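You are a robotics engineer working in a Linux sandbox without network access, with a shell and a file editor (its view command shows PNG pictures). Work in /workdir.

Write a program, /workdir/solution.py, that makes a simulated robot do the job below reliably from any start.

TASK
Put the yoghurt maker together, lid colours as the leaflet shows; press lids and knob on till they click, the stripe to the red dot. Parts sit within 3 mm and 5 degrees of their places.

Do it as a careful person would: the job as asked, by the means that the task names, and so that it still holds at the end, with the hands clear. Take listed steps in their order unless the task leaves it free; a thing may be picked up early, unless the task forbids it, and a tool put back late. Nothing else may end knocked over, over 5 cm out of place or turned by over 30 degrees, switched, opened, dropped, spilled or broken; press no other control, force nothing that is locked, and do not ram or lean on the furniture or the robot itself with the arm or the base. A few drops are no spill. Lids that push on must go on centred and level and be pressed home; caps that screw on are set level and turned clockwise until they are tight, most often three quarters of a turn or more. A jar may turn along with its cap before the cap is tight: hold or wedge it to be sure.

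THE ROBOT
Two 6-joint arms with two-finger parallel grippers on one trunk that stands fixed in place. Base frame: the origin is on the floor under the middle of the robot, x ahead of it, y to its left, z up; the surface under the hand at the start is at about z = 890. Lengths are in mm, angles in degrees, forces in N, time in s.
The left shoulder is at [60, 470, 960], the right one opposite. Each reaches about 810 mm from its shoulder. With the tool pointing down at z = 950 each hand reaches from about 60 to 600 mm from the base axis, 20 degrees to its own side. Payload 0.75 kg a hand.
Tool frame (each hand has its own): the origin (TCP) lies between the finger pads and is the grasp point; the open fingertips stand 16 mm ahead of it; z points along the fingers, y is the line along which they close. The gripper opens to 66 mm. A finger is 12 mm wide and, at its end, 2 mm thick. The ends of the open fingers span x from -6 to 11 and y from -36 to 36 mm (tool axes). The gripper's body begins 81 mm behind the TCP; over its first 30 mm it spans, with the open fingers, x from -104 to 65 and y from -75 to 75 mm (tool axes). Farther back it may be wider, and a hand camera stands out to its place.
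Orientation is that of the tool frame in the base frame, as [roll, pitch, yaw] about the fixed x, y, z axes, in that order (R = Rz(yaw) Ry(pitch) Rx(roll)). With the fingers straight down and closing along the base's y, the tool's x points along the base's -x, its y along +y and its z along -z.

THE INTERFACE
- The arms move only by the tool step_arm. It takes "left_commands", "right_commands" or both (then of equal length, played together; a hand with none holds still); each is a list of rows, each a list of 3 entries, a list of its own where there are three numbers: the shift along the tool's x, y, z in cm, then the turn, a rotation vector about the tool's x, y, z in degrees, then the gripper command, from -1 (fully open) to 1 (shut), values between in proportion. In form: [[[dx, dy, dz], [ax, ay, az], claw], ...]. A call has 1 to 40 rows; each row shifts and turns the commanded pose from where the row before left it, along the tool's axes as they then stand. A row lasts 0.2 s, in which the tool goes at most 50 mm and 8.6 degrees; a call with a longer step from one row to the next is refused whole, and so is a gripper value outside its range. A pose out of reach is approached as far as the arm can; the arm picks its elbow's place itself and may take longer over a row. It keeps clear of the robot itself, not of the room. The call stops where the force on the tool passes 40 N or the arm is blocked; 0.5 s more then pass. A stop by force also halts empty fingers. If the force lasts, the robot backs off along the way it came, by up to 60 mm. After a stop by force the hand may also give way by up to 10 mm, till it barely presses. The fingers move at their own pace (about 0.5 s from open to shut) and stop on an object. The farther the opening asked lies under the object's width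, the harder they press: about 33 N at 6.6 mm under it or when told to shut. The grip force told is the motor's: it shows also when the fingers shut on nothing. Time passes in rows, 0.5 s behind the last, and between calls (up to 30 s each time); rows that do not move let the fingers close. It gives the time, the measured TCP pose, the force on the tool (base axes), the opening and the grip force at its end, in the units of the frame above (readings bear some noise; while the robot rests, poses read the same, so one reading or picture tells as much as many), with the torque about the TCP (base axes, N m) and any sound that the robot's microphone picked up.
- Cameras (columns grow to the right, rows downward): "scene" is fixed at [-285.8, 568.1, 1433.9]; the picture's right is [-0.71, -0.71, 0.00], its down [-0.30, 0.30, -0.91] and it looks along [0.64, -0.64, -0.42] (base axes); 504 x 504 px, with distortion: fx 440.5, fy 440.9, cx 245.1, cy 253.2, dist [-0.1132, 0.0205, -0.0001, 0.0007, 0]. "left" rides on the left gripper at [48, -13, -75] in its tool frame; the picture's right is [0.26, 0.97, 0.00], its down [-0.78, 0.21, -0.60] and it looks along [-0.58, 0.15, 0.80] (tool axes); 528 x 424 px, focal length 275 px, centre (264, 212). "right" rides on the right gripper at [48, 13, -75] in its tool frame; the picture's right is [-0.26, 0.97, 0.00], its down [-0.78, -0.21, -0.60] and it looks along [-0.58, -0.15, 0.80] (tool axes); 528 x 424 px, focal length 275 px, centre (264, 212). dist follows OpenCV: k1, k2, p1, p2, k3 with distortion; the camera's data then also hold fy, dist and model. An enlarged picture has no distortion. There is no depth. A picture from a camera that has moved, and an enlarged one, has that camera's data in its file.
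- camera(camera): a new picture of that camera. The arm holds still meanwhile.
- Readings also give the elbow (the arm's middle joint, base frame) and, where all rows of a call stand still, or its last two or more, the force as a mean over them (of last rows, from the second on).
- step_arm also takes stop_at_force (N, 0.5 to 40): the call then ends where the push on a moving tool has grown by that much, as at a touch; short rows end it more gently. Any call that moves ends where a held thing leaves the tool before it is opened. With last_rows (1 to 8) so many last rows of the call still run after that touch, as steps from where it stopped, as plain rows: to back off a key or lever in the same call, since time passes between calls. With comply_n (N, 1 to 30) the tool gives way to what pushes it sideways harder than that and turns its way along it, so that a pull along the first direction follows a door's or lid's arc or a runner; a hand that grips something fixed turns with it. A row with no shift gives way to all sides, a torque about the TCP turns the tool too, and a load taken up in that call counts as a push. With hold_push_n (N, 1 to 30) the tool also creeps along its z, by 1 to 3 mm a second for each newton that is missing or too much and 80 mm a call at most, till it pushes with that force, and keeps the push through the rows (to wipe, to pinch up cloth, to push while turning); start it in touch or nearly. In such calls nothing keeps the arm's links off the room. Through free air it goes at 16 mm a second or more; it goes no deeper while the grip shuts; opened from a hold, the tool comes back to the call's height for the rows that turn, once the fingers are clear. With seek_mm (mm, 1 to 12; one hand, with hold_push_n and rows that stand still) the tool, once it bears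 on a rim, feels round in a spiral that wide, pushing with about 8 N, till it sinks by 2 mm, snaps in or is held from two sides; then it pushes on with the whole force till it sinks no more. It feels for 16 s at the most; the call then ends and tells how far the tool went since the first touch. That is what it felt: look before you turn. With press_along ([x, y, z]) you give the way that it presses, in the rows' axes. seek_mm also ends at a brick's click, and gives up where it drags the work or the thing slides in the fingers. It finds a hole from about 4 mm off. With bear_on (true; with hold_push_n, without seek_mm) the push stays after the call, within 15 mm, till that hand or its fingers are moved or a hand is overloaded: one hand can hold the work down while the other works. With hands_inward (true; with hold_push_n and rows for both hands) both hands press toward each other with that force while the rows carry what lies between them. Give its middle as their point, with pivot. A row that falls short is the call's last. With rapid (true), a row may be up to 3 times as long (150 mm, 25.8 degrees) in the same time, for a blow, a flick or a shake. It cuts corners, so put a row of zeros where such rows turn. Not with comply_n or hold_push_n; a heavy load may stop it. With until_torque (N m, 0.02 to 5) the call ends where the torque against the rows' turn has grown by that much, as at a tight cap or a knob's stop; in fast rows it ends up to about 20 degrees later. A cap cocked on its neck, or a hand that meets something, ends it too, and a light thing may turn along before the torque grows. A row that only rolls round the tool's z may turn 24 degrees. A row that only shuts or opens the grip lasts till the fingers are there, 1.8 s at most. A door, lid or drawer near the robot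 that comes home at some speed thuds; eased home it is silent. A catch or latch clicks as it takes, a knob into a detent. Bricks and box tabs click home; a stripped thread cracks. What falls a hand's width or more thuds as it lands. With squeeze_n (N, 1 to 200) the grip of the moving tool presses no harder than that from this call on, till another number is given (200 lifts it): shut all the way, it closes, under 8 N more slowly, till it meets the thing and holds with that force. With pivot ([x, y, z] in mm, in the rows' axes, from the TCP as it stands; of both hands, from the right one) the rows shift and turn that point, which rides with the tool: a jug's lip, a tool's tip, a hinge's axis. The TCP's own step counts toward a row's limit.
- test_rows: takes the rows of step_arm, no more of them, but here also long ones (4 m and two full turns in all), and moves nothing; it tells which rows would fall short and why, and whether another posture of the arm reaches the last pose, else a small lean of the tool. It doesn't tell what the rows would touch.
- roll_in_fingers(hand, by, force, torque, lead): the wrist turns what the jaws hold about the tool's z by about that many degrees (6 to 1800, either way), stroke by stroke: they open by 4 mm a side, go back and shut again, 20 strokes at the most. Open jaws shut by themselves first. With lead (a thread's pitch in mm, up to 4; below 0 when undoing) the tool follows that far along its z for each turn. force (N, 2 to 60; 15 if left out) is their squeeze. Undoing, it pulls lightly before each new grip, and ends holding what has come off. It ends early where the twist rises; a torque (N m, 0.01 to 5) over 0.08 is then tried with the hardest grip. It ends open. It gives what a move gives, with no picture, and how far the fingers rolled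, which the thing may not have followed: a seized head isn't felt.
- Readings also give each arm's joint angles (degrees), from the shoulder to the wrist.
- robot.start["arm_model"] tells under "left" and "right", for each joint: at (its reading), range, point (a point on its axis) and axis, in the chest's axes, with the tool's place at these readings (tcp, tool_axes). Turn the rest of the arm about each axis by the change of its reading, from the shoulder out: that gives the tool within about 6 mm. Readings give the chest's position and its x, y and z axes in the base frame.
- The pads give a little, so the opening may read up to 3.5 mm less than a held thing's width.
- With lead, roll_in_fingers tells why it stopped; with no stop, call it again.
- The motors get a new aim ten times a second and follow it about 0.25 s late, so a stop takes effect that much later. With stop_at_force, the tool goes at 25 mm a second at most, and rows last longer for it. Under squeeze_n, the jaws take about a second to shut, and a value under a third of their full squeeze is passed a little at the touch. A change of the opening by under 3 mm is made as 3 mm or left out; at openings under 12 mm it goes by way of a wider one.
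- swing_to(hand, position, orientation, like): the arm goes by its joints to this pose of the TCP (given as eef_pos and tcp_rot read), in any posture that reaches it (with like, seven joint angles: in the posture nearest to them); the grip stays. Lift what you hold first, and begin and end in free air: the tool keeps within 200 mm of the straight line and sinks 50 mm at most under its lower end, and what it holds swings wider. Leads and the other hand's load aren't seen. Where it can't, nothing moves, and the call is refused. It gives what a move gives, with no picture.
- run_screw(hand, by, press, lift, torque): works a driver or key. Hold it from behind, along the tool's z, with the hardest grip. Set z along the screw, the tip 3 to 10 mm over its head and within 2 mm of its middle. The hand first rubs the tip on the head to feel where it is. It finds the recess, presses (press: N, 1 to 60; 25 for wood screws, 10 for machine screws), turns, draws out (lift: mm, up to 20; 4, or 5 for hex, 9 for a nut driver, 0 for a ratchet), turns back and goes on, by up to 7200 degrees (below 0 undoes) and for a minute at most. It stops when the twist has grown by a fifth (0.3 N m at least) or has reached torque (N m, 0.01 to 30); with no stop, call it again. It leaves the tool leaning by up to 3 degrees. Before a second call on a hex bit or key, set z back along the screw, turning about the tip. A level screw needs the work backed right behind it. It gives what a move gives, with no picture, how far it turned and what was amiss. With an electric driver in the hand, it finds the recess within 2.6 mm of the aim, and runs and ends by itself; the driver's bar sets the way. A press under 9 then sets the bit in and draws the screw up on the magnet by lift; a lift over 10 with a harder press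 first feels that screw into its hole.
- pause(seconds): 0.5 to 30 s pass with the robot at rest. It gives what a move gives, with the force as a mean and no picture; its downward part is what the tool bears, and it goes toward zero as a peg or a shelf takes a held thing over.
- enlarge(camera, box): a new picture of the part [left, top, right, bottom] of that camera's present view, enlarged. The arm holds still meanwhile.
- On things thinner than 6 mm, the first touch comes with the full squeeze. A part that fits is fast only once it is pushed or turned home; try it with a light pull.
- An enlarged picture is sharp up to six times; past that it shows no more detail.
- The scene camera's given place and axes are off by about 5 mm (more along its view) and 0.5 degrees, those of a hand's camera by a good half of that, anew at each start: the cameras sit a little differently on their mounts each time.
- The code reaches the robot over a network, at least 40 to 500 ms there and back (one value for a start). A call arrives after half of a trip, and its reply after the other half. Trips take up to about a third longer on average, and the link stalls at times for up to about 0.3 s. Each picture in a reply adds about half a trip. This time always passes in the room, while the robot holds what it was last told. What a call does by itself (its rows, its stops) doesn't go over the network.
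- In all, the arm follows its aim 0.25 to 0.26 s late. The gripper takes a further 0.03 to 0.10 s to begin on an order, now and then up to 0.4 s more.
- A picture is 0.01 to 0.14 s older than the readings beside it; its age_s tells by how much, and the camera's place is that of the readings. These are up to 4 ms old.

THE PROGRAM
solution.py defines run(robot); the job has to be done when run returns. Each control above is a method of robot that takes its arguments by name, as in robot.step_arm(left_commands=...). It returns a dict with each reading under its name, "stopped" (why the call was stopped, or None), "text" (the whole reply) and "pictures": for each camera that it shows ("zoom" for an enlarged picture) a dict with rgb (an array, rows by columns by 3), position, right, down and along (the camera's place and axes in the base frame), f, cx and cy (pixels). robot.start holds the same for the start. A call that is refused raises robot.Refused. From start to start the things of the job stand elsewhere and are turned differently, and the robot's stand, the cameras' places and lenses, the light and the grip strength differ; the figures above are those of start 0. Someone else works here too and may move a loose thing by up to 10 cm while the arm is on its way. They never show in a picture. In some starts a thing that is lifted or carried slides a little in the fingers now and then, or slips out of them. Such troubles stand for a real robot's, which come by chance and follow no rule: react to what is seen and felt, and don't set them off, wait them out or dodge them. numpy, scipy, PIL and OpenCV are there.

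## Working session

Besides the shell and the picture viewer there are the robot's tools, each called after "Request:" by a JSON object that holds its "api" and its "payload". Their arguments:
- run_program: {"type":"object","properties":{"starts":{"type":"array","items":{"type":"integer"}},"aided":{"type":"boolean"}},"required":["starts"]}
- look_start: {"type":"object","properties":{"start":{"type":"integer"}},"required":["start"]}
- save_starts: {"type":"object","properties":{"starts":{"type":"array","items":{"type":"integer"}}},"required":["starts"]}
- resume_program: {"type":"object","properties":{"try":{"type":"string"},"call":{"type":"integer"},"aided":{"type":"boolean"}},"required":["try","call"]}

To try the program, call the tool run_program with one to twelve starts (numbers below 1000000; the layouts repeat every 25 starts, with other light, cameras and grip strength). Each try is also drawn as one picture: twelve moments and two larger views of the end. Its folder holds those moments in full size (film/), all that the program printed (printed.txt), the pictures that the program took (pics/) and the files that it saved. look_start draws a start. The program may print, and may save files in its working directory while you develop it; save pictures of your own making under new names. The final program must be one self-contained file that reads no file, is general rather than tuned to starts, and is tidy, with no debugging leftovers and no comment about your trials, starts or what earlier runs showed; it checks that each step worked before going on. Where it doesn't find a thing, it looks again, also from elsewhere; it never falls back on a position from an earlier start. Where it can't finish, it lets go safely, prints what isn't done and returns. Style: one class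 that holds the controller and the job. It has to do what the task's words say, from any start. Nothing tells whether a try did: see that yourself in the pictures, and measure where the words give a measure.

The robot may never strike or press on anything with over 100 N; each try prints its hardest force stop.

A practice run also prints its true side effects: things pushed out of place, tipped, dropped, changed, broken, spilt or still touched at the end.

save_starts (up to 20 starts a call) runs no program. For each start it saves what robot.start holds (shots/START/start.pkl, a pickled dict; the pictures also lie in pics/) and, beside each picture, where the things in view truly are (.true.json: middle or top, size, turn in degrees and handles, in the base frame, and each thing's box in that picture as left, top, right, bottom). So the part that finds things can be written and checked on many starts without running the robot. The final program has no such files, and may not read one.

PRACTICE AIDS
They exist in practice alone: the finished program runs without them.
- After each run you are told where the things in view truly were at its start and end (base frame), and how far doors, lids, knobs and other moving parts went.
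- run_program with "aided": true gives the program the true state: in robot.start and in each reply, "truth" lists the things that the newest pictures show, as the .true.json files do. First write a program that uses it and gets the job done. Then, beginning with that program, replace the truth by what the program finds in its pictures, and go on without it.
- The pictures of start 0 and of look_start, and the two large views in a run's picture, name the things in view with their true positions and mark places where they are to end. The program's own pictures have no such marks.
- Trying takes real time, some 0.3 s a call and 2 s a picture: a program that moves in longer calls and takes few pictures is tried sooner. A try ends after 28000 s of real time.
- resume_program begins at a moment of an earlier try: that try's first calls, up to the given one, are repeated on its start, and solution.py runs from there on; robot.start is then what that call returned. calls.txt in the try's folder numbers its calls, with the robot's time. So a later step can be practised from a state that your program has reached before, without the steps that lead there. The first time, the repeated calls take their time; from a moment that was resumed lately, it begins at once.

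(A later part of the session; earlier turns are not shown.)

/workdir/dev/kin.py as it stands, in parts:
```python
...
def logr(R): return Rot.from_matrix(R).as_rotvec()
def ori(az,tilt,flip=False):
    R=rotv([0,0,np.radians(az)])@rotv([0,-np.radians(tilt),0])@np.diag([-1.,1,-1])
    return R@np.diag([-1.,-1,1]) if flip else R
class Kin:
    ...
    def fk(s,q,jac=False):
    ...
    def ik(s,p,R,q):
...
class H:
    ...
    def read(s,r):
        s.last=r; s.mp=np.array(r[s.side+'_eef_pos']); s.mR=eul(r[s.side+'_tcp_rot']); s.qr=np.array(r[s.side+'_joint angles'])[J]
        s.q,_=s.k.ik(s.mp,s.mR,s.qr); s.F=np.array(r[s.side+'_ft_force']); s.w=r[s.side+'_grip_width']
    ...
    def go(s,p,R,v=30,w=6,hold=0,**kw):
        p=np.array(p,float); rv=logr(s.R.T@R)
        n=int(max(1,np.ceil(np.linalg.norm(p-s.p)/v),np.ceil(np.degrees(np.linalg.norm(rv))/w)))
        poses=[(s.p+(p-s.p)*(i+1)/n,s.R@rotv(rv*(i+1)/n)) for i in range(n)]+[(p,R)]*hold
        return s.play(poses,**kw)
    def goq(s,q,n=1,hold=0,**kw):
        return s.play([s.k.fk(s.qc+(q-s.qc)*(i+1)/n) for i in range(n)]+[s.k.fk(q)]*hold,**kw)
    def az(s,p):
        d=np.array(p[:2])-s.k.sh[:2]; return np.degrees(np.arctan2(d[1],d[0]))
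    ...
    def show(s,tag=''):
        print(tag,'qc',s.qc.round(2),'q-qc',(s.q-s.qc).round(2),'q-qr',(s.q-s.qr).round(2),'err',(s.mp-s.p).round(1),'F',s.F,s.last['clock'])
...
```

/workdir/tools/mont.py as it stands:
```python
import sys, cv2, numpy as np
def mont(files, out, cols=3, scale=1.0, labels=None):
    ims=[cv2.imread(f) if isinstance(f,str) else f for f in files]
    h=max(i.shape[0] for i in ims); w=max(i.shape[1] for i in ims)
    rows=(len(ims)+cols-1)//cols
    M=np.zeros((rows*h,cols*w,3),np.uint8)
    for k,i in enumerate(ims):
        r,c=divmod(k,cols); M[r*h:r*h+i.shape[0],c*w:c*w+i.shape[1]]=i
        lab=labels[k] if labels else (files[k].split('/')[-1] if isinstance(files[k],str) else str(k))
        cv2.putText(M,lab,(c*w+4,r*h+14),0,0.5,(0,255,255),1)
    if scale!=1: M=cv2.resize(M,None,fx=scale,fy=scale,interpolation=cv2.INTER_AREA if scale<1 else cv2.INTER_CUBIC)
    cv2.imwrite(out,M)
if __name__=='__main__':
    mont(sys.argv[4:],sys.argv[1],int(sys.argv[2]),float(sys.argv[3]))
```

```bash
cd /workdir; cut -c1-170 runs/006_start0/printed.txt | head -74 | sed 's/q-qr[^e]*err/err/'
```

```text
arr qc [ 31.44  -7.75 113.48  -0.02  39.31  -0.02] q-qc [ 0.15 -0.17 -0.39 -0.62  0.67  0.62] err [-0.2 -0.5  2.7] F [4.1 1.8 6
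wait qc [ 31.44  -7.75 113.48  -0.02  39.31  -0.02] q-qc [ 0.14 -0.17 -0.21 -0.53  0.29  0.46] err [ 0.  -0.2  2.2] F [2.8 1.6 
wait qc [ 31.44  -7.75 113.48  -0.02  39.31  -0.02] q-qc [ 0.09 -0.14 -0.21 -0.49  0.35  0.39] err [ 0.  -0.5  1.8] F [1.3 2.  
wait qc [ 31.44  -7.75 113.48  -0.02  39.31  -0.02] q-qc [ 0.08 -0.15 -0.12 -0.48  0.27  0.38] err [-0.1 -0.6  1.4] F [1.3 0.3 
d= 2.0 qc [ 33.44  -9.75 115.48   1.98  41.31   1.98] q-qc [-0.15  1.32 -0.41 -0.28 -0.22 -0.02] err [ 4.   0.6 -6.1] F [13.4  
d=-2.0 qc [ 29.44  -5.75 111.48  -2.02  37.31  -2.02] q-qc [ 0.16 -0.35  0.28 -0.13  0.64  0.29] err [-3.3 -0.8 -0.6] F [-11.2 
d= 2.0 qc [ 33.44  -9.75 115.48   1.98  41.31   1.98] q-qc [-0.04  1.28 -0.4  -0.43 -0.28 -0.06] err [ 3.8  1.  -5.8] F [13.5  
d= 0.0 qc [ 31.44  -7.75 113.48  -0.02  39.31  -0.02] q-qc [ 0.12 -0.52  0.57  0.02  0.15  0.1 ] err [-3.4 -1.  -0.5] F [-10.6 
d= 0.5 qc [ 31.94  -8.25 113.98   0.48  39.81   0.48] q-qc [-0.26 -0.06  0.11 -0.13  0.04 -0.4 ] err [ 0.6 -2.2 -0.5] F [-3.1 -
d= 1.0 qc [ 32.44  -8.75 114.48   0.98  40.31   0.98] q-qc [-0.06  0.5  -0.44 -0.35  0.11 -0.03] err [ 2.4  0.  -0.8] F [5.5 2.
d= 1.2 qc [ 32.64  -8.95 114.68   1.18  40.51   1.18] q-qc [-0.03  0.62 -0.3  -0.02 -0.08  0.07] err [ 1.9  0.9 -2.3] F [10.1  
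d= 1.4 qc [ 32.84  -9.15 114.88   1.38  40.71   1.38] q-qc [-0.1   0.84 -0.28  0.   -0.02 -0.18] err [ 2.2  0.5 -4. ] F [12.8  
d= 1.6 qc [ 33.04  -9.35 115.08   1.58  40.91   1.58] q-qc [ 0.01  1.01 -0.3  -0.46 -0.18  0.26] err [ 2.9  0.7 -4.8] F [11.8  
d= 1.8 qc [ 33.24  -9.55 115.28   1.78  41.11   1.78] q-qc [-0.05  1.15 -0.21 -0.46 -0.43  0.2 ] err [ 3.5  0.6 -6. ] F [12.6  
d= 2.0 qc [ 33.44  -9.75 115.48   1.98  41.31   1.98] q-qc [ 0.06  0.96 -0.13 -0.55 -0.36  0.44] err [ 2.5  0.7 -5.3] F [11.   
d= 1.8 qc [ 33.24  -9.55 115.28   1.78  41.11   1.78] q-qc [ 0.17  0.73  0.07 -0.12 -0.12  0.39] err [ 0.1  1.2 -5.5] F [-0.6 -
d= 1.6 qc [ 33.04  -9.35 115.08   1.58  40.91   1.58] q-qc [ 0.19  0.52  0.24 -0.58  0.16  0.52] err [-0.9 -0.6 -5.7] F [-0.5 -
d= 1.4 qc [ 32.84  -9.15 114.88   1.38  40.71   1.38] q-qc [ 0.2   0.33  0.35 -0.31  0.26  0.41] err [-2.  -0.5 -5.2] F [-1.2  
d= 1.2 qc [ 32.64  -8.95 114.68   1.18  40.51   1.18] q-qc [0.22 0.05 0.59 0.03 0.3  0.34] err [-3.8 -0.5 -5. ] F [-7.1 -3.7 -6
d= 1.0 qc [ 32.44  -8.75 114.48   0.98  40.31   0.98] q-qc [ 0.3  -0.1   0.59 -0.21  0.17  0.52] err [-3.6 -0.3 -3.7] F [-6.7 -
d= 0.8 qc [ 32.24  -8.55 114.28   0.78  40.11   0.78] q-qc [ 0.17 -0.29  0.52  0.12  0.35  0.17] err [-3.8 -0.6 -2.2] F [-9.5 -
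d= 0.6 qc [ 32.04  -8.35 114.08   0.58  39.91   0.58] q-qc [ 0.33 -0.47  0.54 -0.16  0.22  0.28] err [-4.  -0.1 -0.8] F [-10.4 
d= 0.4 qc [ 31.84  -8.15 113.88   0.38  39.71   0.38] q-qc [ 0.12 -0.5   0.66  0.15  0.33  0.13] err [-4.3 -1.2 -1.6] F [-11.6 
d= 0.2 qc [ 31.64  -7.95 113.68   0.18  39.51   0.18] q-qc [ 0.11 -0.63  0.68 -0.03  0.15 -0.05] err [-3.8 -1.5 -0.5] F [-10.  
d= 0.0 qc [ 31.44  -7.75 113.48  -0.02  39.31  -0.02] q-qc [ 0.11 -0.46  0.45  0.1   0.41  0.12] err [-3.6 -1.  -0.6] F [-11.7 
d=-0.2 qc [ 31.24  -7.55 113.28  -0.22  39.11  -0.22] q-qc [ 0.01 -0.41  0.26  0.08  0.34 -0.16] err [-2.3 -1.1  0.5] F [-9.5 -
d=-0.4 qc [ 31.04  -7.35 113.08  -0.42  38.91  -0.42] q-qc [ 0.14 -0.61  0.48  0.27  0.42 -0.1 ] err [-4.2 -0.6  0.2] F [-10.6 
pause qc [ 31.04  -7.35 113.08  -0.42  38.91  -0.42] q-qc [ 0.1  -0.58  0.23  0.22  0.44 -0.01] err [-3.1 -0.4  1.7] F [-6.7 -3
n= 1 d=3 qc [ 34.44 -10.75 116.48   2.98  42.31   2.98] q-qc [-0.28  1.32 -0.74 -0.67 -0.01  0.1 ] err [ 5.7 -0.4 -4.2] F [11.6
   wait   qc [ 34.44 -10.75 116.48   2.98  42.31   2.98] q-qc [-0.07  1.15 -0.42 -0.58  0.12  0.33] err [ 3.1 -0.1 -5.4] F [13.
n= 1 d=0 qc [ 31.44  -7.75 113.48  -0.02  39.31  -0.02] q-qc [ 0.2  -0.67  0.97  0.09  0.2   0.29] err [-5.5 -1.4 -2.3] F [-11.
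   wait   qc [ 31.44  -7.75 113.48  -0.02  39.31  -0.02] q-qc [ 0.07 -0.52  0.79  0.04  0.13  0.22] err [-4.  -1.7 -2. ] F [-9.
n= 3 d=3 qc [ 34.44 -10.75 116.48   2.98  42.31   2.98] q-qc [-0.09  1.08 -0.43 -0.36 -0.    0.05] err [ 3.2  0.4 -4.6] F [13. 
   wait   qc [ 34.44 -10.75 116.48   2.98  42.31   2.98] q-qc [-0.01  1.01 -0.28 -0.41  0.01  0.15] err [ 2.3  0.3 -5.2] F [13.
n= 3 d=0 qc [ 31.44  -7.75 113.48  -0.02  39.31  -0.02] q-qc [ 0.1  -0.73  0.74  0.4   0.49  0.04] err [-5.4 -1.4 -0.8] F [-10.
   wait   qc [ 31.44  -7.75 113.48  -0.02  39.31  -0.02] q-qc [ 0.05 -0.68  0.62  0.29  0.46  0.08] err [-4.5 -1.6 -0.3] F [-10
n=10 d=3 qc [ 34.44 -10.75 116.48   2.98  42.31   2.98] q-qc [-0.11  0.98 -0.32 -0.43 -0.12  0.15] err [ 3.2  0.  -4.5] F [13.2
   wait   qc [ 34.44 -10.75 116.48   2.98  42.31   2.98] q-qc [-0.06  0.92 -0.19 -0.32 -0.2   0.12] err [ 2.5  0.3 -4.8] F [12.
n=10 d=0 qc [ 31.44  -7.75 113.48  -0.02  39.31  -0.02] q-qc [ 0.23 -0.82  0.69 -0.03  0.53  0.48] err [-5.4 -1.4  0.1] F [-11.
   wait   qc [ 31.44  -7.75 113.48  -0.02  39.31  -0.02] q-qc [ 0.09 -0.73  0.52  0.03  0.51  0.25] err [-4.2 -1.7  0.7] F [-10
n=20 d=3 qc [ 34.44 -10.75 116.48   2.98  42.31   2.98] q-qc [-0.02  1.09 -0.49 -0.58  0.03  0.44] err [ 3.3  0.5 -4.4] F [12.8
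   wait   qc [ 34.44 -10.75 116.48   2.98  42.31   2.98] q-qc [-0.02  1.04 -0.37 -0.49 -0.03  0.28] err [ 2.9  0.4 -4.7] F [11.
n=20 d=0 qc [ 31.44  -7.75 113.48  -0.02  39.31  -0.02] q-qc [ 0.12 -0.7   0.7   0.31  0.4   0.05] err [-5.  -1.2 -0.6] F [-11.
   wait   qc [ 31.44  -7.75 113.48  -0.02  39.31  -0.02] q-qc [ 0.15 -0.68  0.62  0.13  0.36  0.22] err [-4.5 -1.1 -0.1] F [-10
arr qc [40.3  23.87 71.28 -0.01 44.9  -0.03] q-qc [-0.21 -0.59  0.81 -0.34  0.08  0.54] err [-0.7 -4.6  0. ] F [-15.6 -13.5  -6
wait qc [40.3  23.87 71.28 -0.01 44.9  -0.03] q-qc [-0.17 -0.34  0.39 -0.38  0.15  0.59] err [ 0.2 -3.4  0.3] F [-14.2 -12.7  -
wait qc [40.3  23.87 71.28 -0.01 44.9  -0.03] q-qc [-0.15 -0.29  0.25 -0.4   0.24  0.62] err [ 0.3 -3.1  0.6] F [-12.9 -11.3  -
wait qc [40.3  23.87 71.28 -0.01 44.9  -0.03] q-qc [-0.15 -0.26  0.18 -0.26  0.18  0.52] err [ 0.4 -2.6  1. ] F [-11.8 -10.3  -
d= 2.0 qc [42.3  21.87 73.28  1.99 46.9   1.97] q-qc [-0.13  1.73 -0.48 -0.62  0.34  0.18] err [  3.9  -0.4 -15.1] F [ 7.1  5.4
d=-2.0 qc [38.3  25.87 69.28 -2.01 42.9  -2.03] q-qc [ 0.16 -0.55  1.13  0.19  0.09  0.06] err [-4.8 -1.  -2.8] F [-16.5 -12.4 
d= 2.0 qc [42.3  21.87 73.28  1.99 46.9   1.97] q-qc [-0.06  2.19 -0.94 -0.62  0.33  0.32] err [  4.9   1.5 -16.5] F [16.8 14.2
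d= 0.0 qc [40.3  23.87 71.28 -0.01 44.9  -0.03] q-qc [ 0.18  0.15  0.48 -0.06  0.47  0.1 ] err [-3.1 -0.4 -6.2] F [-13.7 -10.7 
d= 0.5 qc [40.8  23.37 71.78  0.49 45.4   0.47] q-qc [-0.16  0.68 -0.16 -0.4   0.08 -0.16] err [ 2.6 -1.3 -6.1] F [ 1.3  0.6 -0
d= 1.0 qc [41.3  22.87 72.28  0.99 45.9   0.97] q-qc [-0.12  1.17 -0.6  -0.38  0.21  0.04] err [ 3.6  0.1 -8.2] F [9.4 6.9 2. ]
d= 1.2 qc [41.5  22.67 72.48  1.19 46.1   1.17] q-qc [-0.13  1.29 -0.55 -0.25  0.01  0.08] err [ 3.7  0.6 -9.4] F [12.6 10.2  1
d= 1.4 qc [41.7  22.47 72.68  1.39 46.3   1.37] q-qc [ 0.01  1.55 -0.43 -0.66 -0.07  0.39] err [  3.5   1.1 -12.8] F [12.9 10.6
d= 1.6 qc [41.9  22.27 72.88  1.59 46.5   1.57] q-qc [ 0.    1.71 -0.59 -0.12  0.11 -0.06] err [  2.8   2.2 -13.5] F [14.3 11.4
d= 1.8 qc [42.1  22.07 73.08  1.79 46.7   1.77] q-qc [-0.03  1.85 -0.48 -0.46  0.04  0.14] err [  3.6   1.3 -15.7] F [15.4 12.7
d= 2.0 qc [42.3  21.87 73.28  1.99 46.9   1.97] q-qc [-0.04  1.96 -0.49 -0.55  0.12  0.2 ] err [  3.8   1.  -16.9] F [16.2 14. 
d= 1.8 qc [42.1  22.07 73.08  1.79 46.7   1.77] q-qc [ 0.14  1.72 -0.24 -0.14  0.3   0.32] err [  0.6   2.1 -16.6] F [ 4.3  5.5
d= 1.6 qc [41.9  22.27 72.88  1.59 46.5   1.57] q-qc [ 0.23  1.52 -0.09 -0.31  0.28  0.42] err [ -0.2   2.  -15.6] F [9.9 9.4 1
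d= 1.4 qc [41.7  22.47 72.68  1.39 46.3   1.37] q-qc [ 0.18  1.29  0.05 -0.21  0.49  0.25] err [ -1.    1.  -14.8] F [-6.2 -4.8
d= 1.2 qc [41.5  22.67 72.48  1.19 46.1   1.17] q-qc [ 0.15  1.09  0.   -0.02  0.35  0.01] err [ -0.9   1.3 -12.1] F [-0.4  0.4
d= 1.0 qc [41.3  22.87 72.28  0.99 45.9   0.97] q-qc [ 0.08  0.85  0.17  0.16  0.44 -0.15] err [ -1.4   0.4 -11. ] F [-9.4 -8.3
d= 0.8 qc [41.1  23.07 72.08  0.79 45.7   0.77] q-qc [ 0.24  0.63  0.31 -0.22  0.54  0.33] err [ -2.6   0.3 -10. ] F [-7.3 -6.1
d= 0.6 qc [40.9  23.27 71.88  0.59 45.5   0.57] q-qc [ 0.08  0.52  0.21 -0.02  0.66 -0.01] err [-1.9 -0.6 -8.4] F [-11.6  -8.1 
d= 0.4 qc [40.7  23.47 71.68  0.39 45.3   0.37] q-qc [ 0.08  0.31 -0.19  0.28  0.87 -0.11] err [-2.1  0.3 -3.7] F [-6.  -4.4 -0
d= 0.2 qc [40.5  23.67 71.48  0.19 45.1   0.17] q-qc [-0.01  0.16 -0.04  0.11  0.58 -0.2 ] err [-1.  -0.7 -2.7] F [-6.2 -6.1 -0
d= 0.0 qc [40.3  23.87 71.28 -0.01 44.9  -0.03] q-qc [ 0.04 -0.06  0.15  0.34  0.7  -0.29] err [-2.7 -0.6 -2.1] F [-14.8 -12.1 
d=-0.2 qc [40.1  24.07 71.08 -0.21 44.7  -0.23] q-qc [ 0.19 -0.15 -0.06 -0.4   0.61  0.3 ] err [-1.9 -0.3  0.7] F [-2.  -1.3  2
d=-0.4 qc [39.9  24.27 70.88 -0.41 44.5  -0.43] q-qc [ 0.16 -0.19  0.09 -0.1   0.79  0.1 ] err [-2.9 -0.6 -0.5] F [-13.7 -11.2 
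pause qc [39.9  24.27 70.88 -0.41 44.5  -0.43] q-qc [ 0.1  -0.03 -0.26  0.    0.89  0.06] err [-1.9 -0.2  0.3] F [-9.8 -7.2 -2.
Traceback (most recent call last):
```

```bash
cd /workdir; cat > /tmp/t.py <<'E'
exec(open('dev/kin.py').read())
st=pickle.load(open('shots/0/start.pkl','rb'))
for side in ('right','left'):
  k=Kin(st,side); sg=1 if side=='right' else -1
  for P,th in (([420,-250,950],30),([480,-45,1000],30),([540,10,1000],38),([385,-385,910],30),([780,-400,950],45)):
    P=np.array(P,float)*[1,sg,1]
    d=P[:2]-k.sh[:2]; az=np.degrees(np.arctan2(d[1],d[0]))
    for da in (-25,-15,-10,10,15,25):
        q,e=k.ik(P,ori(az+da,th),[sg*az,10,90,0,50,0])
        q6=q[5]+180 if q[5]<0 else q[5]-180
        print(side,P,th,da,q.round(1),round(q6,1),round(e,2))
E
python3 /tmp/t.py | head -40
```

```text
right [ 420. -250.  950.] 30 -25 [ 38.7   1.3 115.5 -24.6  39.9  48. ] -132.0 0.0
right [ 420. -250.  950.] 30 -15 [ 36.   -0.  117.1 -16.7  35.5  30.8] -149.2 0.0
right [ 420. -250.  950.] 30 -10 [ 34.5  -0.4 117.7 -11.6  34.   21. ] -159.0 0.0
right [ 420. -250.  950.] 30 10 [ 28.4  -0.5 117.7  11.6  34.  -21.1] 158.9 0.0
right [ 420. -250.  950.] 30 15 [ 26.9  -0.  117.1  16.7  35.5 -30.8] 149.2 0.0
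right [ 420. -250.  950.] 30 25 [ 24.2   1.3 115.5  24.6  39.9 -48. ] 132.0 0.0
right [ 480.  -45. 1000.] 30 -25 [ 50.1  31.9  60.1 -16.2  62.5  34. ] -146.0 0.0
right [ 480.  -45. 1000.] 30 -15 [ 48.3  30.1  63.  -10.4  58.6  21.1] -158.9 0.0
right [ 480.  -45. 1000.] 30 -10 [47.3 29.6 63.8 -7.1 57.3 14.2] -165.8 0.0
right [ 480.  -45. 1000.] 30 10 [ 43.4  29.6  63.9   7.1  57.3 -14.3] 165.7 0.0
right [ 480.  -45. 1000.] 30 15 [ 42.4  30.1  63.   10.4  58.6 -21.2] 158.8 0.0
right [ 480.  -45. 1000.] 30 25 [ 40.6  31.8  60.1  16.2  62.4 -34.1] 145.9 0.0
right [ 540.   10. 1000.] 38 -25 [ 50.2  54.2  22.2 -19.2  70.7  31.2] -148.8 0.0
right [ 540.   10. 1000.] 38 -15 [ 48.3  48.5  33.2 -12.6  62.4  20.4] -159.6 0.0
right [ 540.   10. 1000.] 38 -10 [47.2 47.1 35.7 -8.6 60.1 14. ] -166.0 0.0
right [ 540.   10. 1000.] 38 10 [ 42.8  47.1  35.7   8.6  60.1 -14. ] 166.0 0.0
right [ 540.   10. 1000.] 38 15 [ 41.8  48.5  33.2  12.6  62.3 -20.5] 159.5 0.0
right [ 540.   10. 1000.] 38 25 [ 39.8  54.1  22.4  19.2  70.6 -31.3] 148.7 0.0
right [ 385. -385.  910.] 30 -25 [ 24.4  -9.2 136.6 -33.   31.5  59.9] -120.1 0.0
right [ 385. -385.  910.] 30 -15 [ 20.8 -10.7 138.2 -24.   26.3  40.3] -139.7 0.0
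right [ 385. -385.  910.] 30 -10 [ 18.8 -11.2 138.7 -17.3  24.3  28.2] -151.8 0.0
right [ 385. -385.  910.] 30 10 [ 10.5 -11.2 138.7  17.2  24.3 -28.2] 151.8 0.0
right [ 385. -385.  910.] 30 15 [  8.5 -10.7 138.2  24.   26.3 -40.3] 139.7 0.0
right [ 385. -385.  910.] 30 25 [  4.9  -9.2 136.6  33.   31.5 -60. ] 120.0 0.0
right [ 780. -400.  950.] 45 -25 [ 11.3  69.9   4.2 -22.7  67.   31.9] -148.1 8.2
right [ 780. -400.  950.] 45 -15 [  9.1  60.3  23.1 -16.1  54.3  22.9] -157.1 0.0
right [ 780. -400.  950.] 45 -10 [  8.   57.8  28.  -11.4  50.5  16.1] -163.9 0.0
right [ 780. -400.  950.] 45 10 [  3.2  57.8  28.   11.3  50.5 -16.2] 163.8 0.0
right [ 780. -400.  950.] 45 15 [  2.   60.2  23.2  16.1  54.2 -23. ] 157.0 0.0
right [ 780. -400.  950.] 45 25 [ -0.2  69.8   4.3  22.7  67.  -32. ] 148.0 8.15
left [420. 250. 950.] 30 -25 [ 24.2   1.3 115.5  24.6  39.9 -48. ] 132.0 0.0
left [420. 250. 950.] 30 -15 [ 26.9  -0.  117.1  16.7  35.5 -30.8] 149.2 0.0
left [420. 250. 950.] 30 -10 [ 28.4  -0.4 117.6  11.6  34.  -21.1] 158.9 0.0
left [420. 250. 950.] 30 10 [ 34.5  -0.4 117.6 -11.7  34.   21. ] -159.0 0.0
left [420. 250. 950.] 30 15 [ 36.   -0.  117.1 -16.7  35.5  30.8] -149.2 0.0
left [420. 250. 950.] 30 25 [ 38.7   1.3 115.5 -24.6  39.9  48. ] -132.0 0.0
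left [ 480.   45. 1000.] 30 -25 [ 40.6  31.9  60.   16.2  62.5 -34. ] 146.0 0.0
left [ 480.   45. 1000.] 30 -15 [ 42.4  30.2  62.9  10.4  58.6 -21.2] 158.8 0.0
left [ 480.   45. 1000.] 30 -10 [ 43.4  29.6  63.8   7.1  57.3 -14.3] 165.7 0.0
left [ 480.   45. 1000.] 30 10 [47.3 29.6 63.8 -7.1 57.3 14.2] -165.8 0.0
```

```bash
cd /workdir; python3 - <<'E'
s=open('dev/kin.py').read()
s=s.replace("    def az(s,p):","""    def ikf(s,p,th,da=10):
        p=np.array(p,float); sg=1 if s.side=='right' else -1
        q,e=s.k.ik(p,ori(s.az(p)+sg*da,th),[sg*s.az(p),10,90,0,50,0]); q[5]+=180 if q[5]<0 else -180
        if e>1: print('unreachable',p,th,e)
        return q
    def travel(s,q,v=35,hold=1,**kw):
        ps=[s.k.fk(s.qc+(q-s.qc)*t) for t in np.linspace(0,1,11)]
        L=max(np.linalg.norm(a[0]-b[0]) for a,b in zip(ps,ps[1:]))*10; A=max(np.degrees(np.linalg.norm(logr(a[1].T@b[1]))) for a,b in zip(ps,ps[1:]))*10
        return s.goq(q,n=int(max(1,np.ceil(L/v),np.ceil(A/7.5))),hold=hold,**kw)
    def shot(s,tag='',box=None):
        r=s.r.camera(camera=s.side) if box is None else s.r.enlarge(camera=s.side,box=box)
        p=list(r['pictures'].values())[0]
        SHOTS.append(dict(tag=tag,side=s.side,pic=p,q=s.q,qc=s.qc,mp=s.mp,mR=s.mR,w=s.w,truth=r.get('truth'))); return SHOTS[-1]
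    def az(s,p):""")
s+="SHOTS=[]\n"
open('dev/kin.py','w').write(s)
E
cat > dev/e2.py <<'E'
def run(robot):
    h=H(robot,'right')
    h.travel(h.ikf([400,-280,1100],25))
    for P,th in (([400,-330,1060],30),([480,-330,1060],30),([570,-330,1060],35),([465,-350,990],30),([470,-130,1060],30),([520,-100,1060],35),([540,-85,1020],35),([560,-64,980],35),([560,-64,960],40),([500,-100,980],30),([430,-65,1000],30),([415,-65,950],30),([560,0,1000],45),([600,-130,1000],35)):
        h.travel(h.ikf(P,th),hold=2); h.show(); h.shot()
    robot.enlarge(camera='scene',box=[120,150,280,310])
    h.travel(h.ikf([490,-64,990],30)); h.g=1; h.goq(h.qc,hold=4); h.shot()
    h.go([490,-64,942],h.R,v=10,hold=2); h.show(); h.shot()
    robot.enlarge(camera='scene',box=[120,190,240,310])
    pickle.dump(SHOTS,open('shots.pkl','wb'))
E
cat dev/kin.py dev/e2.py > solution.py
sed -i 's/    h.go(\[490,-64,942\].*//' solution.py
```

```text
(no output)
```

Request:
{"api": "run_program", "payload": {"starts": [0], "aided": true}}

```text
start 0: the program ran to its end; ended at 38 s after 34 calls; force stops 0; side effects: none; picture: runs/007_start0/film.png
truly, at the start (base frame, mm): yoghurt maker base middle [533.0, -65.0, 913.0], turned -89.0 degrees; yoghurt jar middle [625.0, -265.0, 928.0], turned -90.0 degrees; yoghurt jar middle [625.0, -350.0, 928.0], turned -90.0 degrees; yoghurt jar middle [637.0, -437.0, 928.0], turned -36.0 degrees; yoghurt jar middle [545.0, -265.0, 928.0], turned -90.0 degrees; yoghurt jar middle [545.0, -350.0, 928.0], turned -90.0 degrees; yoghurt jar middle [544.0, -460.0, 928.0], turned -179.0 degrees; yoghurt jar middle [465.0, -265.0, 928.0], turned -90.0 degrees; yoghurt maker cover middle [552.0, 242.0, 948.0], turned -85.0 degrees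; red jar lid middle [374.0, 316.0, 900.0], turned -85.0 degrees; orange jar lid middle [385.0, -265.0, 900.0], turned -90.0 degrees; yellow jar lid middle [391.0, 136.0, 900.0], turned -85.0 degrees; green jar lid middle [366.0, -426.0, 900.0], turned 35.0 degrees; blue jar lid middle [468.0, -461.0, 900.0], turned 67.0 degrees; purple jar lid middle [392.0, 218.0, 900.0], turned -113.0 degrees; black jar lid middle [385.0, -350.0, 900.0], turned -90.0 degrees
truly, at the end (base frame, mm): yoghurt maker base middle [530.0, -65.0, 913.0], turned -90.0 degrees; yoghurt jar middle [625.0, -265.0, 928.0], turned -90.0 degrees; yoghurt jar middle [625.0, -350.0, 928.0], turned -90.0 degrees; yoghurt jar middle [637.0, -437.0, 928.0], turned -36.0 degrees; yoghurt jar middle [545.0, -265.0, 928.0], turned -90.0 degrees; yoghurt jar middle [545.0, -350.0, 928.0], turned -90.0 degrees; yoghurt jar middle [544.0, -460.0, 928.0], turned -179.0 degrees; yoghurt jar middle [465.0, -265.0, 928.0], turned -90.0 degrees; yoghurt maker cover middle [552.0, 242.0, 948.0], turned -85.0 degrees; red jar lid middle [374.0, 316.0, 900.0], turned -85.0 degrees; orange jar lid middle [385.0, -265.0, 900.0], turned -90.0 degrees; yellow jar lid middle [391.0, 136.0, 900.0], turned -85.0 degrees; green jar lid middle [366.0, -426.0, 900.0], turned 35.0 degrees; blue jar lid middle [468.0, -461.0, 900.0], turned 67.0 degrees; purple jar lid middle [392.0, 218.0, 900.0], turned -113.0 degrees; black jar lid middle [385.0, -350.0, 900.0], turned -90.0 degrees
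55.06 163.3 ] q-qc [ 0.17  0.84 -0.19  0.11  0.22  0.25] q-qr [-0.02 -0.04 -0.04  0.08  0.07 -0.05] err [ 0.9  1.8 -4.3] F [11.9  4.4  5.3] 6.4
 qc [ 15.56  -2.54  98.1    7.76  55.36 164.33] q-qc [ 0.28 -0.66  0.87 -0.03 -0.1   0.01] q-qr [ 0.05 -0.01 -0.03 -0.07  0.06  0.04] err [-4.4  0.9 -0.7] F [-13.9  -2.8  -5.9] 8.4
 qc [ 12.62  11.27  82.29   9.15  52.51 163.87] q-qc [ 0.08 -0.5   0.86  0.19  0.42 -0.05] q-qr [ 0.   -0.03 -0.05  0.04  0.12 -0.08] err [-5.1  0.3 -2.2] F [-16.1  -3.3  -5.3] 10.4
 qc [ 13.46  -3.42 112.84   9.75  41.69 161.29] q-qc [-0.24  1.21 -0.21  0.16  0.08  0.08] q-qr [ 0.01 -0.01  0.02  0.02  0.07 -0.03] err [ 1.7 -1.  -7.5] F [15.9  2.8  3.1] 12.8
 qc [ 37.39  14.88  75.38   7.    60.54 165.82] q-qc [-0.15 -0.19  0.25 -0.26 -0.01  0.31] q-qr [-0.06 -0.01  0.03  0.04  0.04 -0.06] err [ 0.5 -2.3 -0. ] F [-15.3 -11.6  -8.6] 15.6
 qc [ 36.43  24.43  62.63   8.24  58.88 165.48] q-qc [ 0.19 -0.14  0.13 -0.26  0.47  0.14] q-qr [-0.07 -0.01  0.07  0.08  0.06 -0.08] err [-2.4 -0.1 -0.5] F [-9.7 -5.6 -3. ] 17.4
 qc [ 36.47  30.33  60.62   8.53  55.02 164.94] q-qc [ 0.05 -0.23  0.37 -0.25  0.53  0.03] q-qr [ 0.02  0.   -0.01 -0.02  0.05  0.07] err [-2.3 -1.7 -1.3] F [-18.  -13.3  -5.4] 19.1
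 qc [ 36.94  38.1   54.84   8.67  53.03 164.72] q-qc [-0.21 -0.3   0.86 -0.33  0.09  0.18] q-qr [-0.08 -0.1   0.11  0.03 -0.08  0.01] err [-0.4 -4.4 -3.1] F [-19.6 -14.9  -3.6] 20.9
 qc [ 36.62  35.66  65.04  12.27  40.67 160.98] q-qc [ 0.08  2.18 -0.81 -0.49  0.6   0.55] q-qr [-0.    0.04 -0.07 -0.03  0.17  0.03] err [  0.7   0.7 -20. ] F [21.  16.1  1.1] 22.5
 qc [ 37.99  25.18  74.98   7.75  50.71 164.53] q-qc [-0.27  1.98 -0.36 -0.06 -0.2  -0.31] q-qr [-0.08 -0.05  0.02 -0.01  0.01  0.02] err [  3.8  -0.7 -17.1] F [18.1 13.2 -1. ] 24.6
 qc [ 45.39  19.18  80.51   7.78  51.18 164.46] q-qc [ 0.1   1.49 -0.21 -0.71  0.22  0.57] q-qr [-0.01 -0.03  0.   -0.03  0.1   0.02] err [  1.3   0.1 -13.4] F [14.5 15.2  1. ] 26.6
 qc [ 46.52  19.73  89.54   9.15  41.71 162.45] q-qc [ 0.06  0.88 -0.26 -1.19  0.49  1.37] q-qr [-0.02  0.01 -0.02  0.06  0.    0.02] err [ 1.  -1.8 -7.7] F [12.  10.9  2.4] 28.4
 qc [ 40.67  42.83  46.79  12.16  46.78 162.6 ] q-qc [ 0.22 -0.07  0.17 -0.66  0.08  0.26] q-qr [-0.01 -0.04 -0.05  0.11  0.05 -0.05] err [-1.2  0.3 -0.9] F [-24.  -19.6  -6.4] 31.0
 qc [ 30.03  36.31  54.18   8.42  55.46 165.14] q-qc [ 0.18  2.19 -0.65 -0.11  0.29 -0.06] q-qr [ 0.02 -0.    0.03 -0.09 -0.05  0.09] err [  1.    2.6 -20.3] F [24.6 14.8  2. ] 33.2
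```

```bash
cd /workdir; python3 tools/mont.py view/a.png 4 0.95 $(ls runs/007_start0/pics/*.png | grep -v 000_ | head -16)
```

```text
(no output)
```

View /workdir/view/a.png

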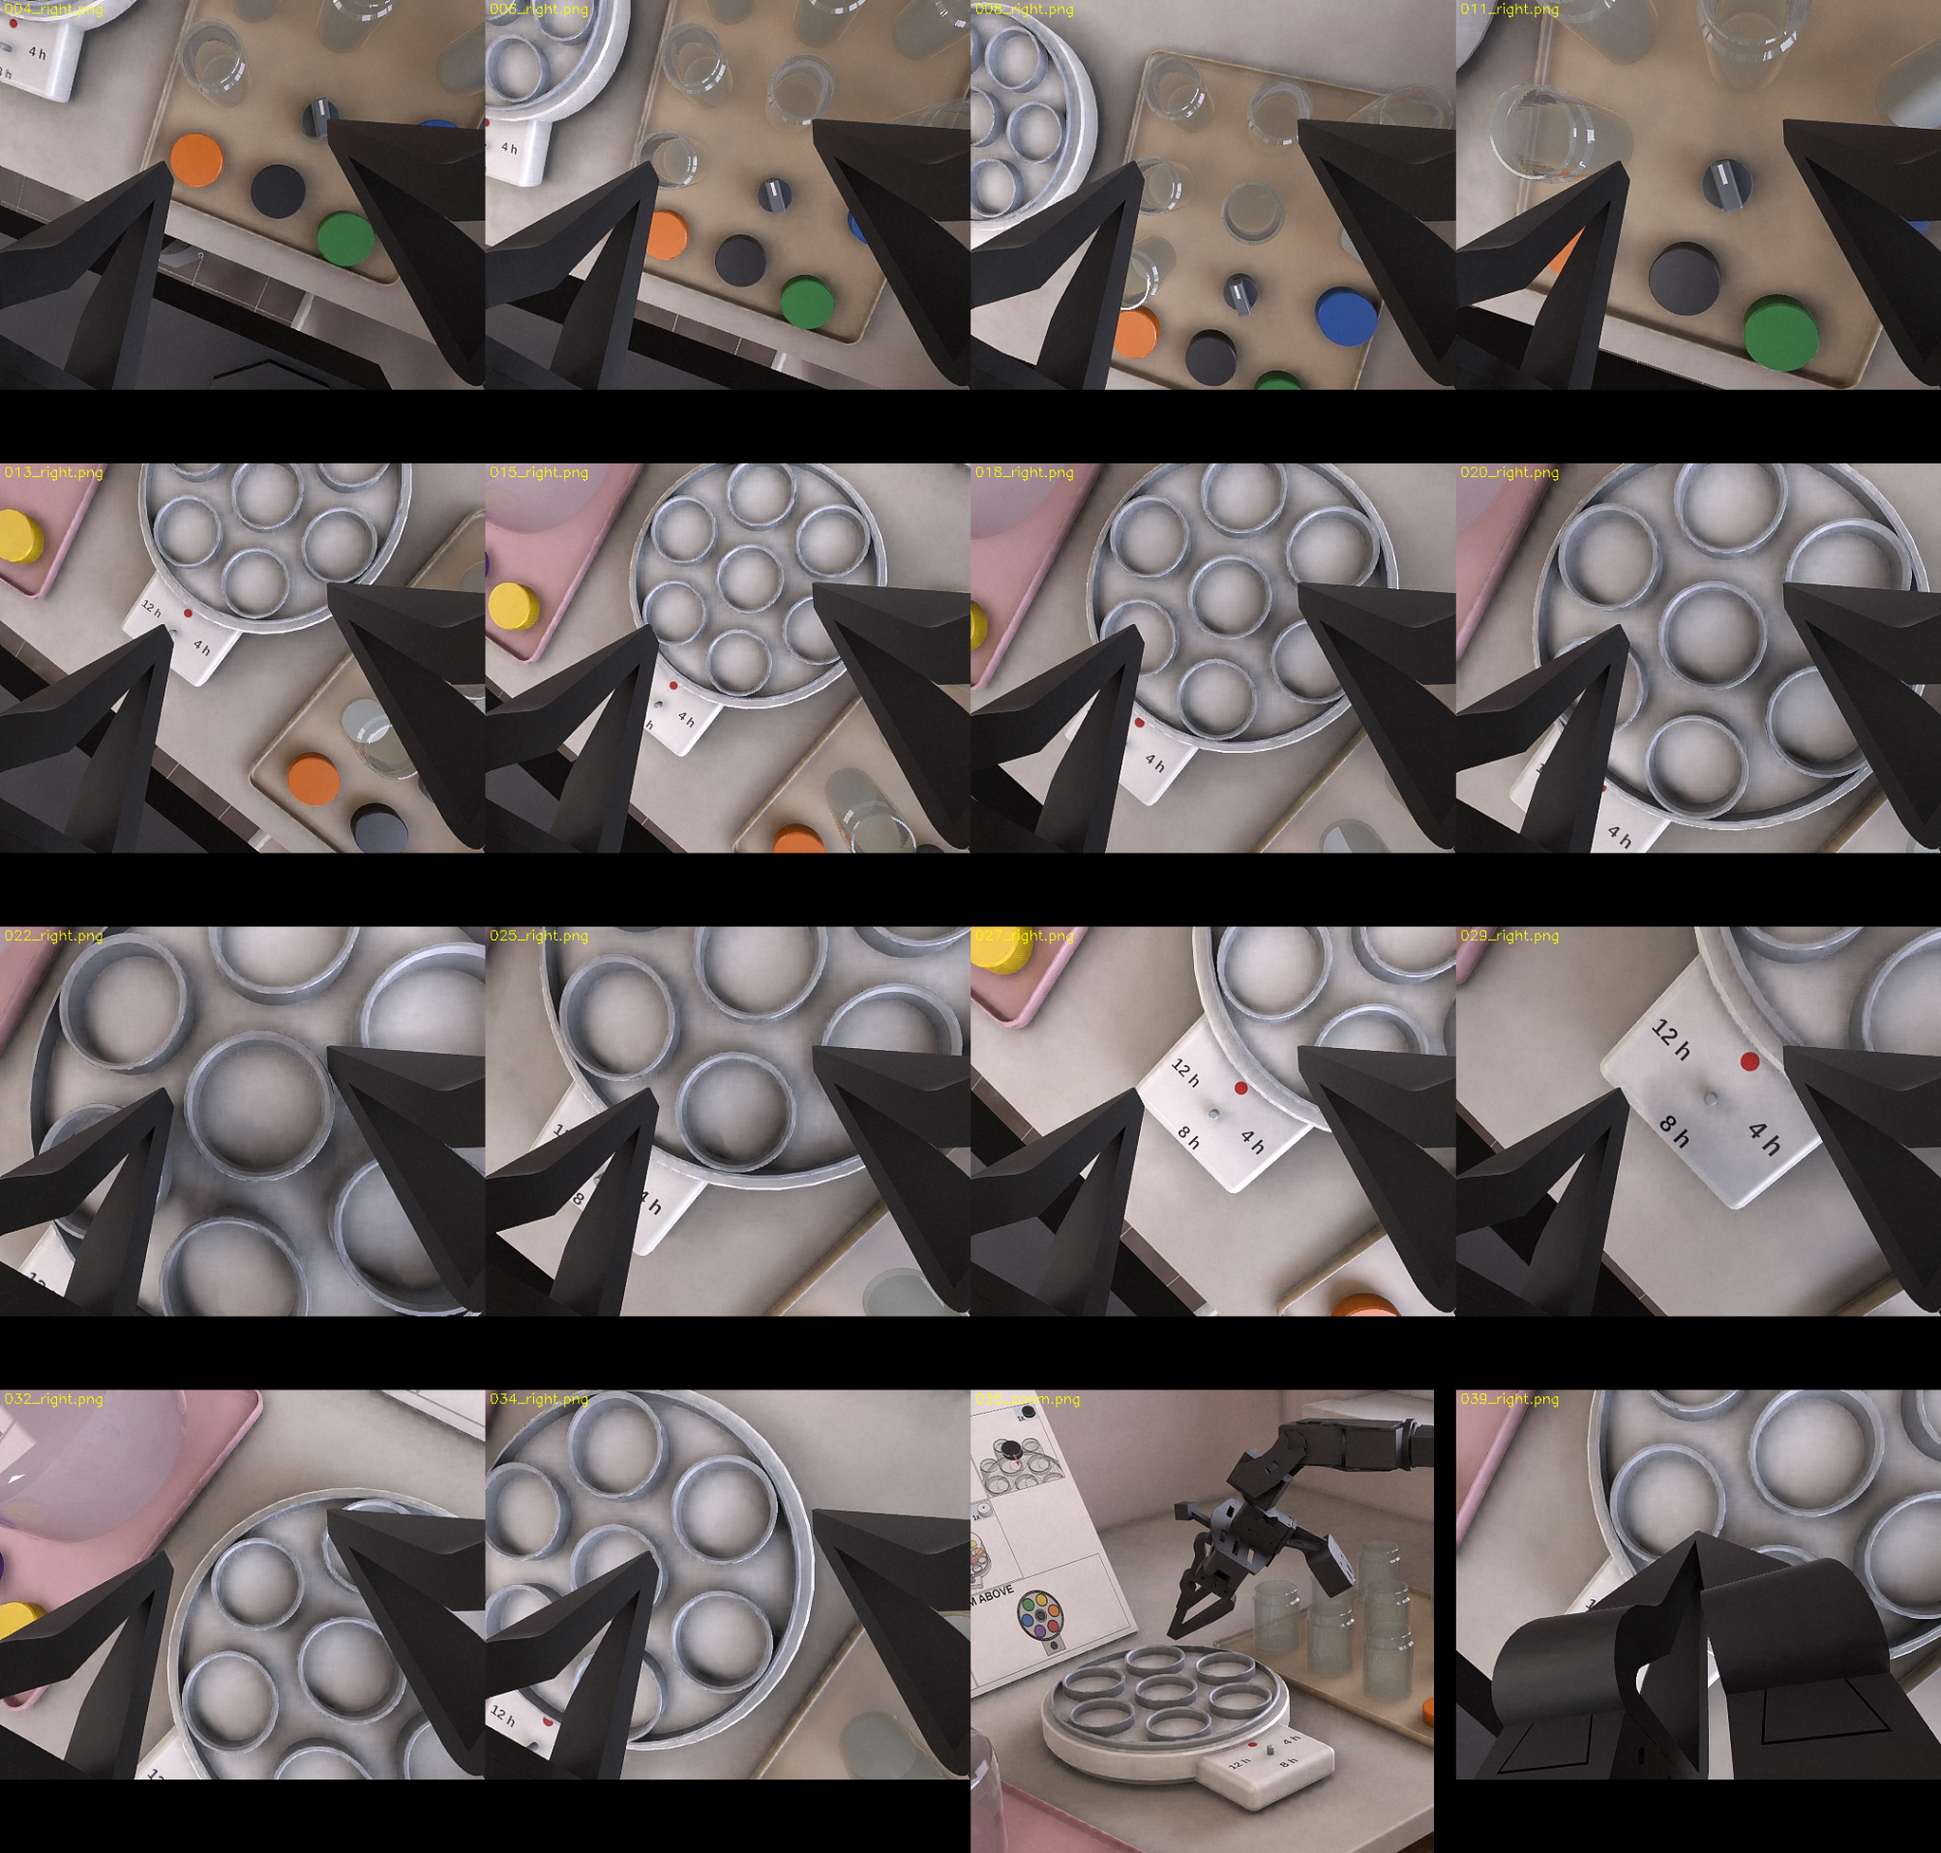

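```bash
cd /workdir; python3 - <<'E'
s=open('dev/kin.py').read()
s=s.replace("    def shot(s,","""    def settle(s,q,n=3,tol=1.5):
        pt=s.k.fk(q)[0]
        s.travel(q+s.lag(q,q-s.q),hold=2)
        for i in range(n):
            if np.linalg.norm(s.mp-pt)<tol: break
            e=q-s.q
            s.goq(s.qc+e*0.9,hold=2)
        return s.mp-pt
    def lag(s,q,d):
        p,R,Jm=s.k.fk(q,True); r=np.hypot(*(p-s.k.sh)[:2])
        ext=np.clip((r-400)/250,0,1.3)
        return np.array([0.1,0.8+0.3*ext,0.5+0.15*ext,0.2,0.2,0.1])*np.clip(d/0.3,-1,1)-np.array([0,0.25+0.65*ext,0.05,0,0.25,0])
    def px(s,P):
        c=np.array([48,13 if s.side=='right' else -13,-75.]); sg=1 if s.side=='right' else -1
        A=np.array([[-0.26*sg,0.97,0],[-0.78,-0.21*sg,-0.6],[-0.58,-0.15*sg,0.8]])
        v=A@(s.mR.T@(np.array(P)-s.mp)-c); return np.array([264,212])+274.6*v[:2]/v[2]
    def zoom(s,P,half,tag=''):
        u=s.px(P); hx,hy=half,half*424/528
        u=np.clip(u,[hx,hy],[528-hx,424-hy])
        return s.shot(tag,[int(u[0]-hx),int(u[1]-hy),int(u[0]+hx),int(u[1]+hy)])
    def shot(s,""")
open('dev/kin.py','w').write(s)
E
cat > dev/e3.py <<'E'
def run(robot):
    h=H(robot,'right')
    # side views, camera below
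    def side(P,th,T,half):
        d=np.array(P[:2])-h.k.sh[:2]
        q,e=h.k.ik(np.array(P,float),ori(h.az(P),th),[h.az(P),10,90,0,50,0])
        print(h.settle(q)); h.shot()
        for t,hf in zip(T,half): h.zoom(t,hf)
    side([400,-310,980],10,[[465,-265,935],[465,-350,905],[385,-350,900]],[110,60,80])
    side([410,-300,945],35,[[465,-265,935],[465,-350,905]],[130,70])
    side([410,-300,1000],20,[],[])
    side([385,-100,975],20,[[420,-66,925],[490,-100,930]],[60,130])
    h.travel(h.ikf([400,-280,1100],25))
    for P,th,T,half in (([465,-350,975],30,[465,-350,905],50),([465,-265,1010],30,[465,-265,950],100),([385,-350,950],30,[385,-350,905],80),([385,-350,1020],30,None,0),([400,-100,1020],30,None,0),([415,-65,960],30,[420,-66,922],50)):
        print(h.settle(h.ikf(P,th))); h.shot()
        if T: h.zoom(T,half)
    for P,th in (([480,-100,1050],30),([520,-100,1060],35),([540,-85,1020],35),([560,-64,980],35),([500,-100,980],30),([430,-65,1000],30),([560,0,1000],45),([600,-130,1000],35),([560,-64,1000],40),([480,-30,1000],30),([500,-140,1000],20)):
        print(h.settle(h.ikf(P,th))); h.shot('base')
    h.travel(h.ikf([400,-280,1100],25))
    h=H(robot,'left')
    side([420,330,1020],20,[[552,242,970]],[150])
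    side([450,310,1010],45,[[552,242,990]],[80])
    h.travel(h.ikf([400,350,1130],25))
    for P,th in (([480,280,1080],30),([552,242,1050],30),([400,230,1050],30)):
        print(h.settle(h.ikf(P,th))); h.shot()
    pickle.dump(SHOTS,open('shots.pkl','wb'))
E
cat dev/kin.py dev/e3.py > solution.py
```

```text
(no output)
```

Request:
{"api": "run_program", "payload": {"starts": [0], "aided": true}}

```text
start 0: the program ran to its end; ended at 118 s after 100 calls; force stops 0; side effects: none; picture: runs/008_start0/film.png
truly, at the start (base frame, mm): yoghurt maker base middle [533.0, -65.0, 913.0], turned -89.0 degrees; yoghurt jar middle [625.0, -265.0, 928.0], turned -90.0 degrees; yoghurt jar middle [625.0, -350.0, 928.0], turned -90.0 degrees; yoghurt jar middle [637.0, -437.0, 928.0], turned -36.0 degrees; yoghurt jar middle [545.0, -265.0, 928.0], turned -90.0 degrees; yoghurt jar middle [545.0, -350.0, 928.0], turned -90.0 degrees; yoghurt jar middle [544.0, -460.0, 928.0], turned -179.0 degrees; yoghurt jar middle [465.0, -265.0, 928.0], turned -90.0 degrees; yoghurt maker cover middle [552.0, 242.0, 948.0], turned -85.0 degrees; red jar lid middle [374.0, 316.0, 900.0], turned -85.0 degrees; orange jar lid middle [385.0, -265.0, 900.0], turned -90.0 degrees; yellow jar lid middle [391.0, 136.0, 900.0], turned -85.0 degrees; green jar lid middle [366.0, -426.0, 900.0], turned 35.0 degrees; blue jar lid middle [468.0, -461.0, 900.0], turned 67.0 degrees; purple jar lid middle [392.0, 218.0, 900.0], turned -113.0 degrees; black jar lid middle [385.0, -350.0, 900.0], turned -90.0 degrees
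truly, at the end (base frame, mm): yoghurt maker base middle [533.0, -65.0, 913.0], turned -89.0 degrees; yoghurt jar middle [625.0, -265.0, 928.0], turned -90.0 degrees; yoghurt jar middle [625.0, -350.0, 928.0], turned -90.0 degrees; yoghurt jar middle [637.0, -437.0, 928.0], turned -36.0 degrees; yoghurt jar middle [545.0, -265.0, 928.0], turned -90.0 degrees; yoghurt jar middle [545.0, -350.0, 928.0], turned -90.0 degrees; yoghurt jar middle [544.0, -460.0, 928.0], turned -179.0 degrees; yoghurt jar middle [465.0, -265.0, 928.0], turned -90.0 degrees; yoghurt maker cover middle [552.0, 242.0, 948.0], turned -85.0 degrees; red jar lid middle [374.0, 316.0, 900.0], turned -85.0 degrees; orange jar lid middle [385.0, -265.0, 900.0], turned -90.0 degrees; yellow jar lid middle [391.0, 136.0, 900.0], turned -85.0 degrees; green jar lid middle [366.0, -426.0, 900.0], turned 35.0 degrees; blue jar lid middle [468.0, -461.0, 900.0], turned 67.0 degrees; purple jar lid middle [392.0, 218.0, 900.0], turned -113.0 degrees; black jar lid middle [385.0, -350.0, 900.0], turned -90.0 degrees
[-0.49969036 -0.59985471 -2.69991307]
[0.40000005 0.00000003 0.10000022]
[0.0008851  1.30042704 0.39983815]
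[0.60000129 1.20000147 0.20000103]
[-0.35258884  0.80020681 -0.04964346]
[-0.03709989  0.02834324 -0.04968755]
[-0.84636654  1.01010526  0.45035517]
[ 0.15364191  0.51008597 -0.44964404]
[-0.52226075 -0.80988018  0.45035338]
[-0.82213362  0.99439832 -1.94966433]
[ 0.97571609 -0.42853543 -0.2496437 ]
[0.4711624  0.36007659 0.75778707]
[-0.02887453 -1.04014693  0.25779536]
[0.47133577 0.66086281 0.65778055]
[-0.32479597  0.46762447  0.75049205]
[-1.22221508 -0.60934489 -0.34962981]
[-0.13297047 -0.03561323 -1.22871356]
[ 0.26541329 -0.55938199 -1.14221921]
[-0.13211111 -0.04314406 -1.03521102]
[0.57756327 0.58678102 0.25037925]
[ 0.17800006 -1.23684694 -0.0655823 ]
[-1.09999977 -0.40000041 -0.89999974]
[-0.10001996  0.79992231 -0.00004108]
[ 0.45794788 -0.22276327 -0.44992289]
[ 0.85870183 -0.52422485 -0.74992418]
[ 0.66972423  0.74515242 -0.64982828]
```

```bash
cd /workdir; python3 tools/mont.py view/a.png 4 0.95 $(ls runs/008_start0/pics/*zoom.png)
```

```text
(no output)
```

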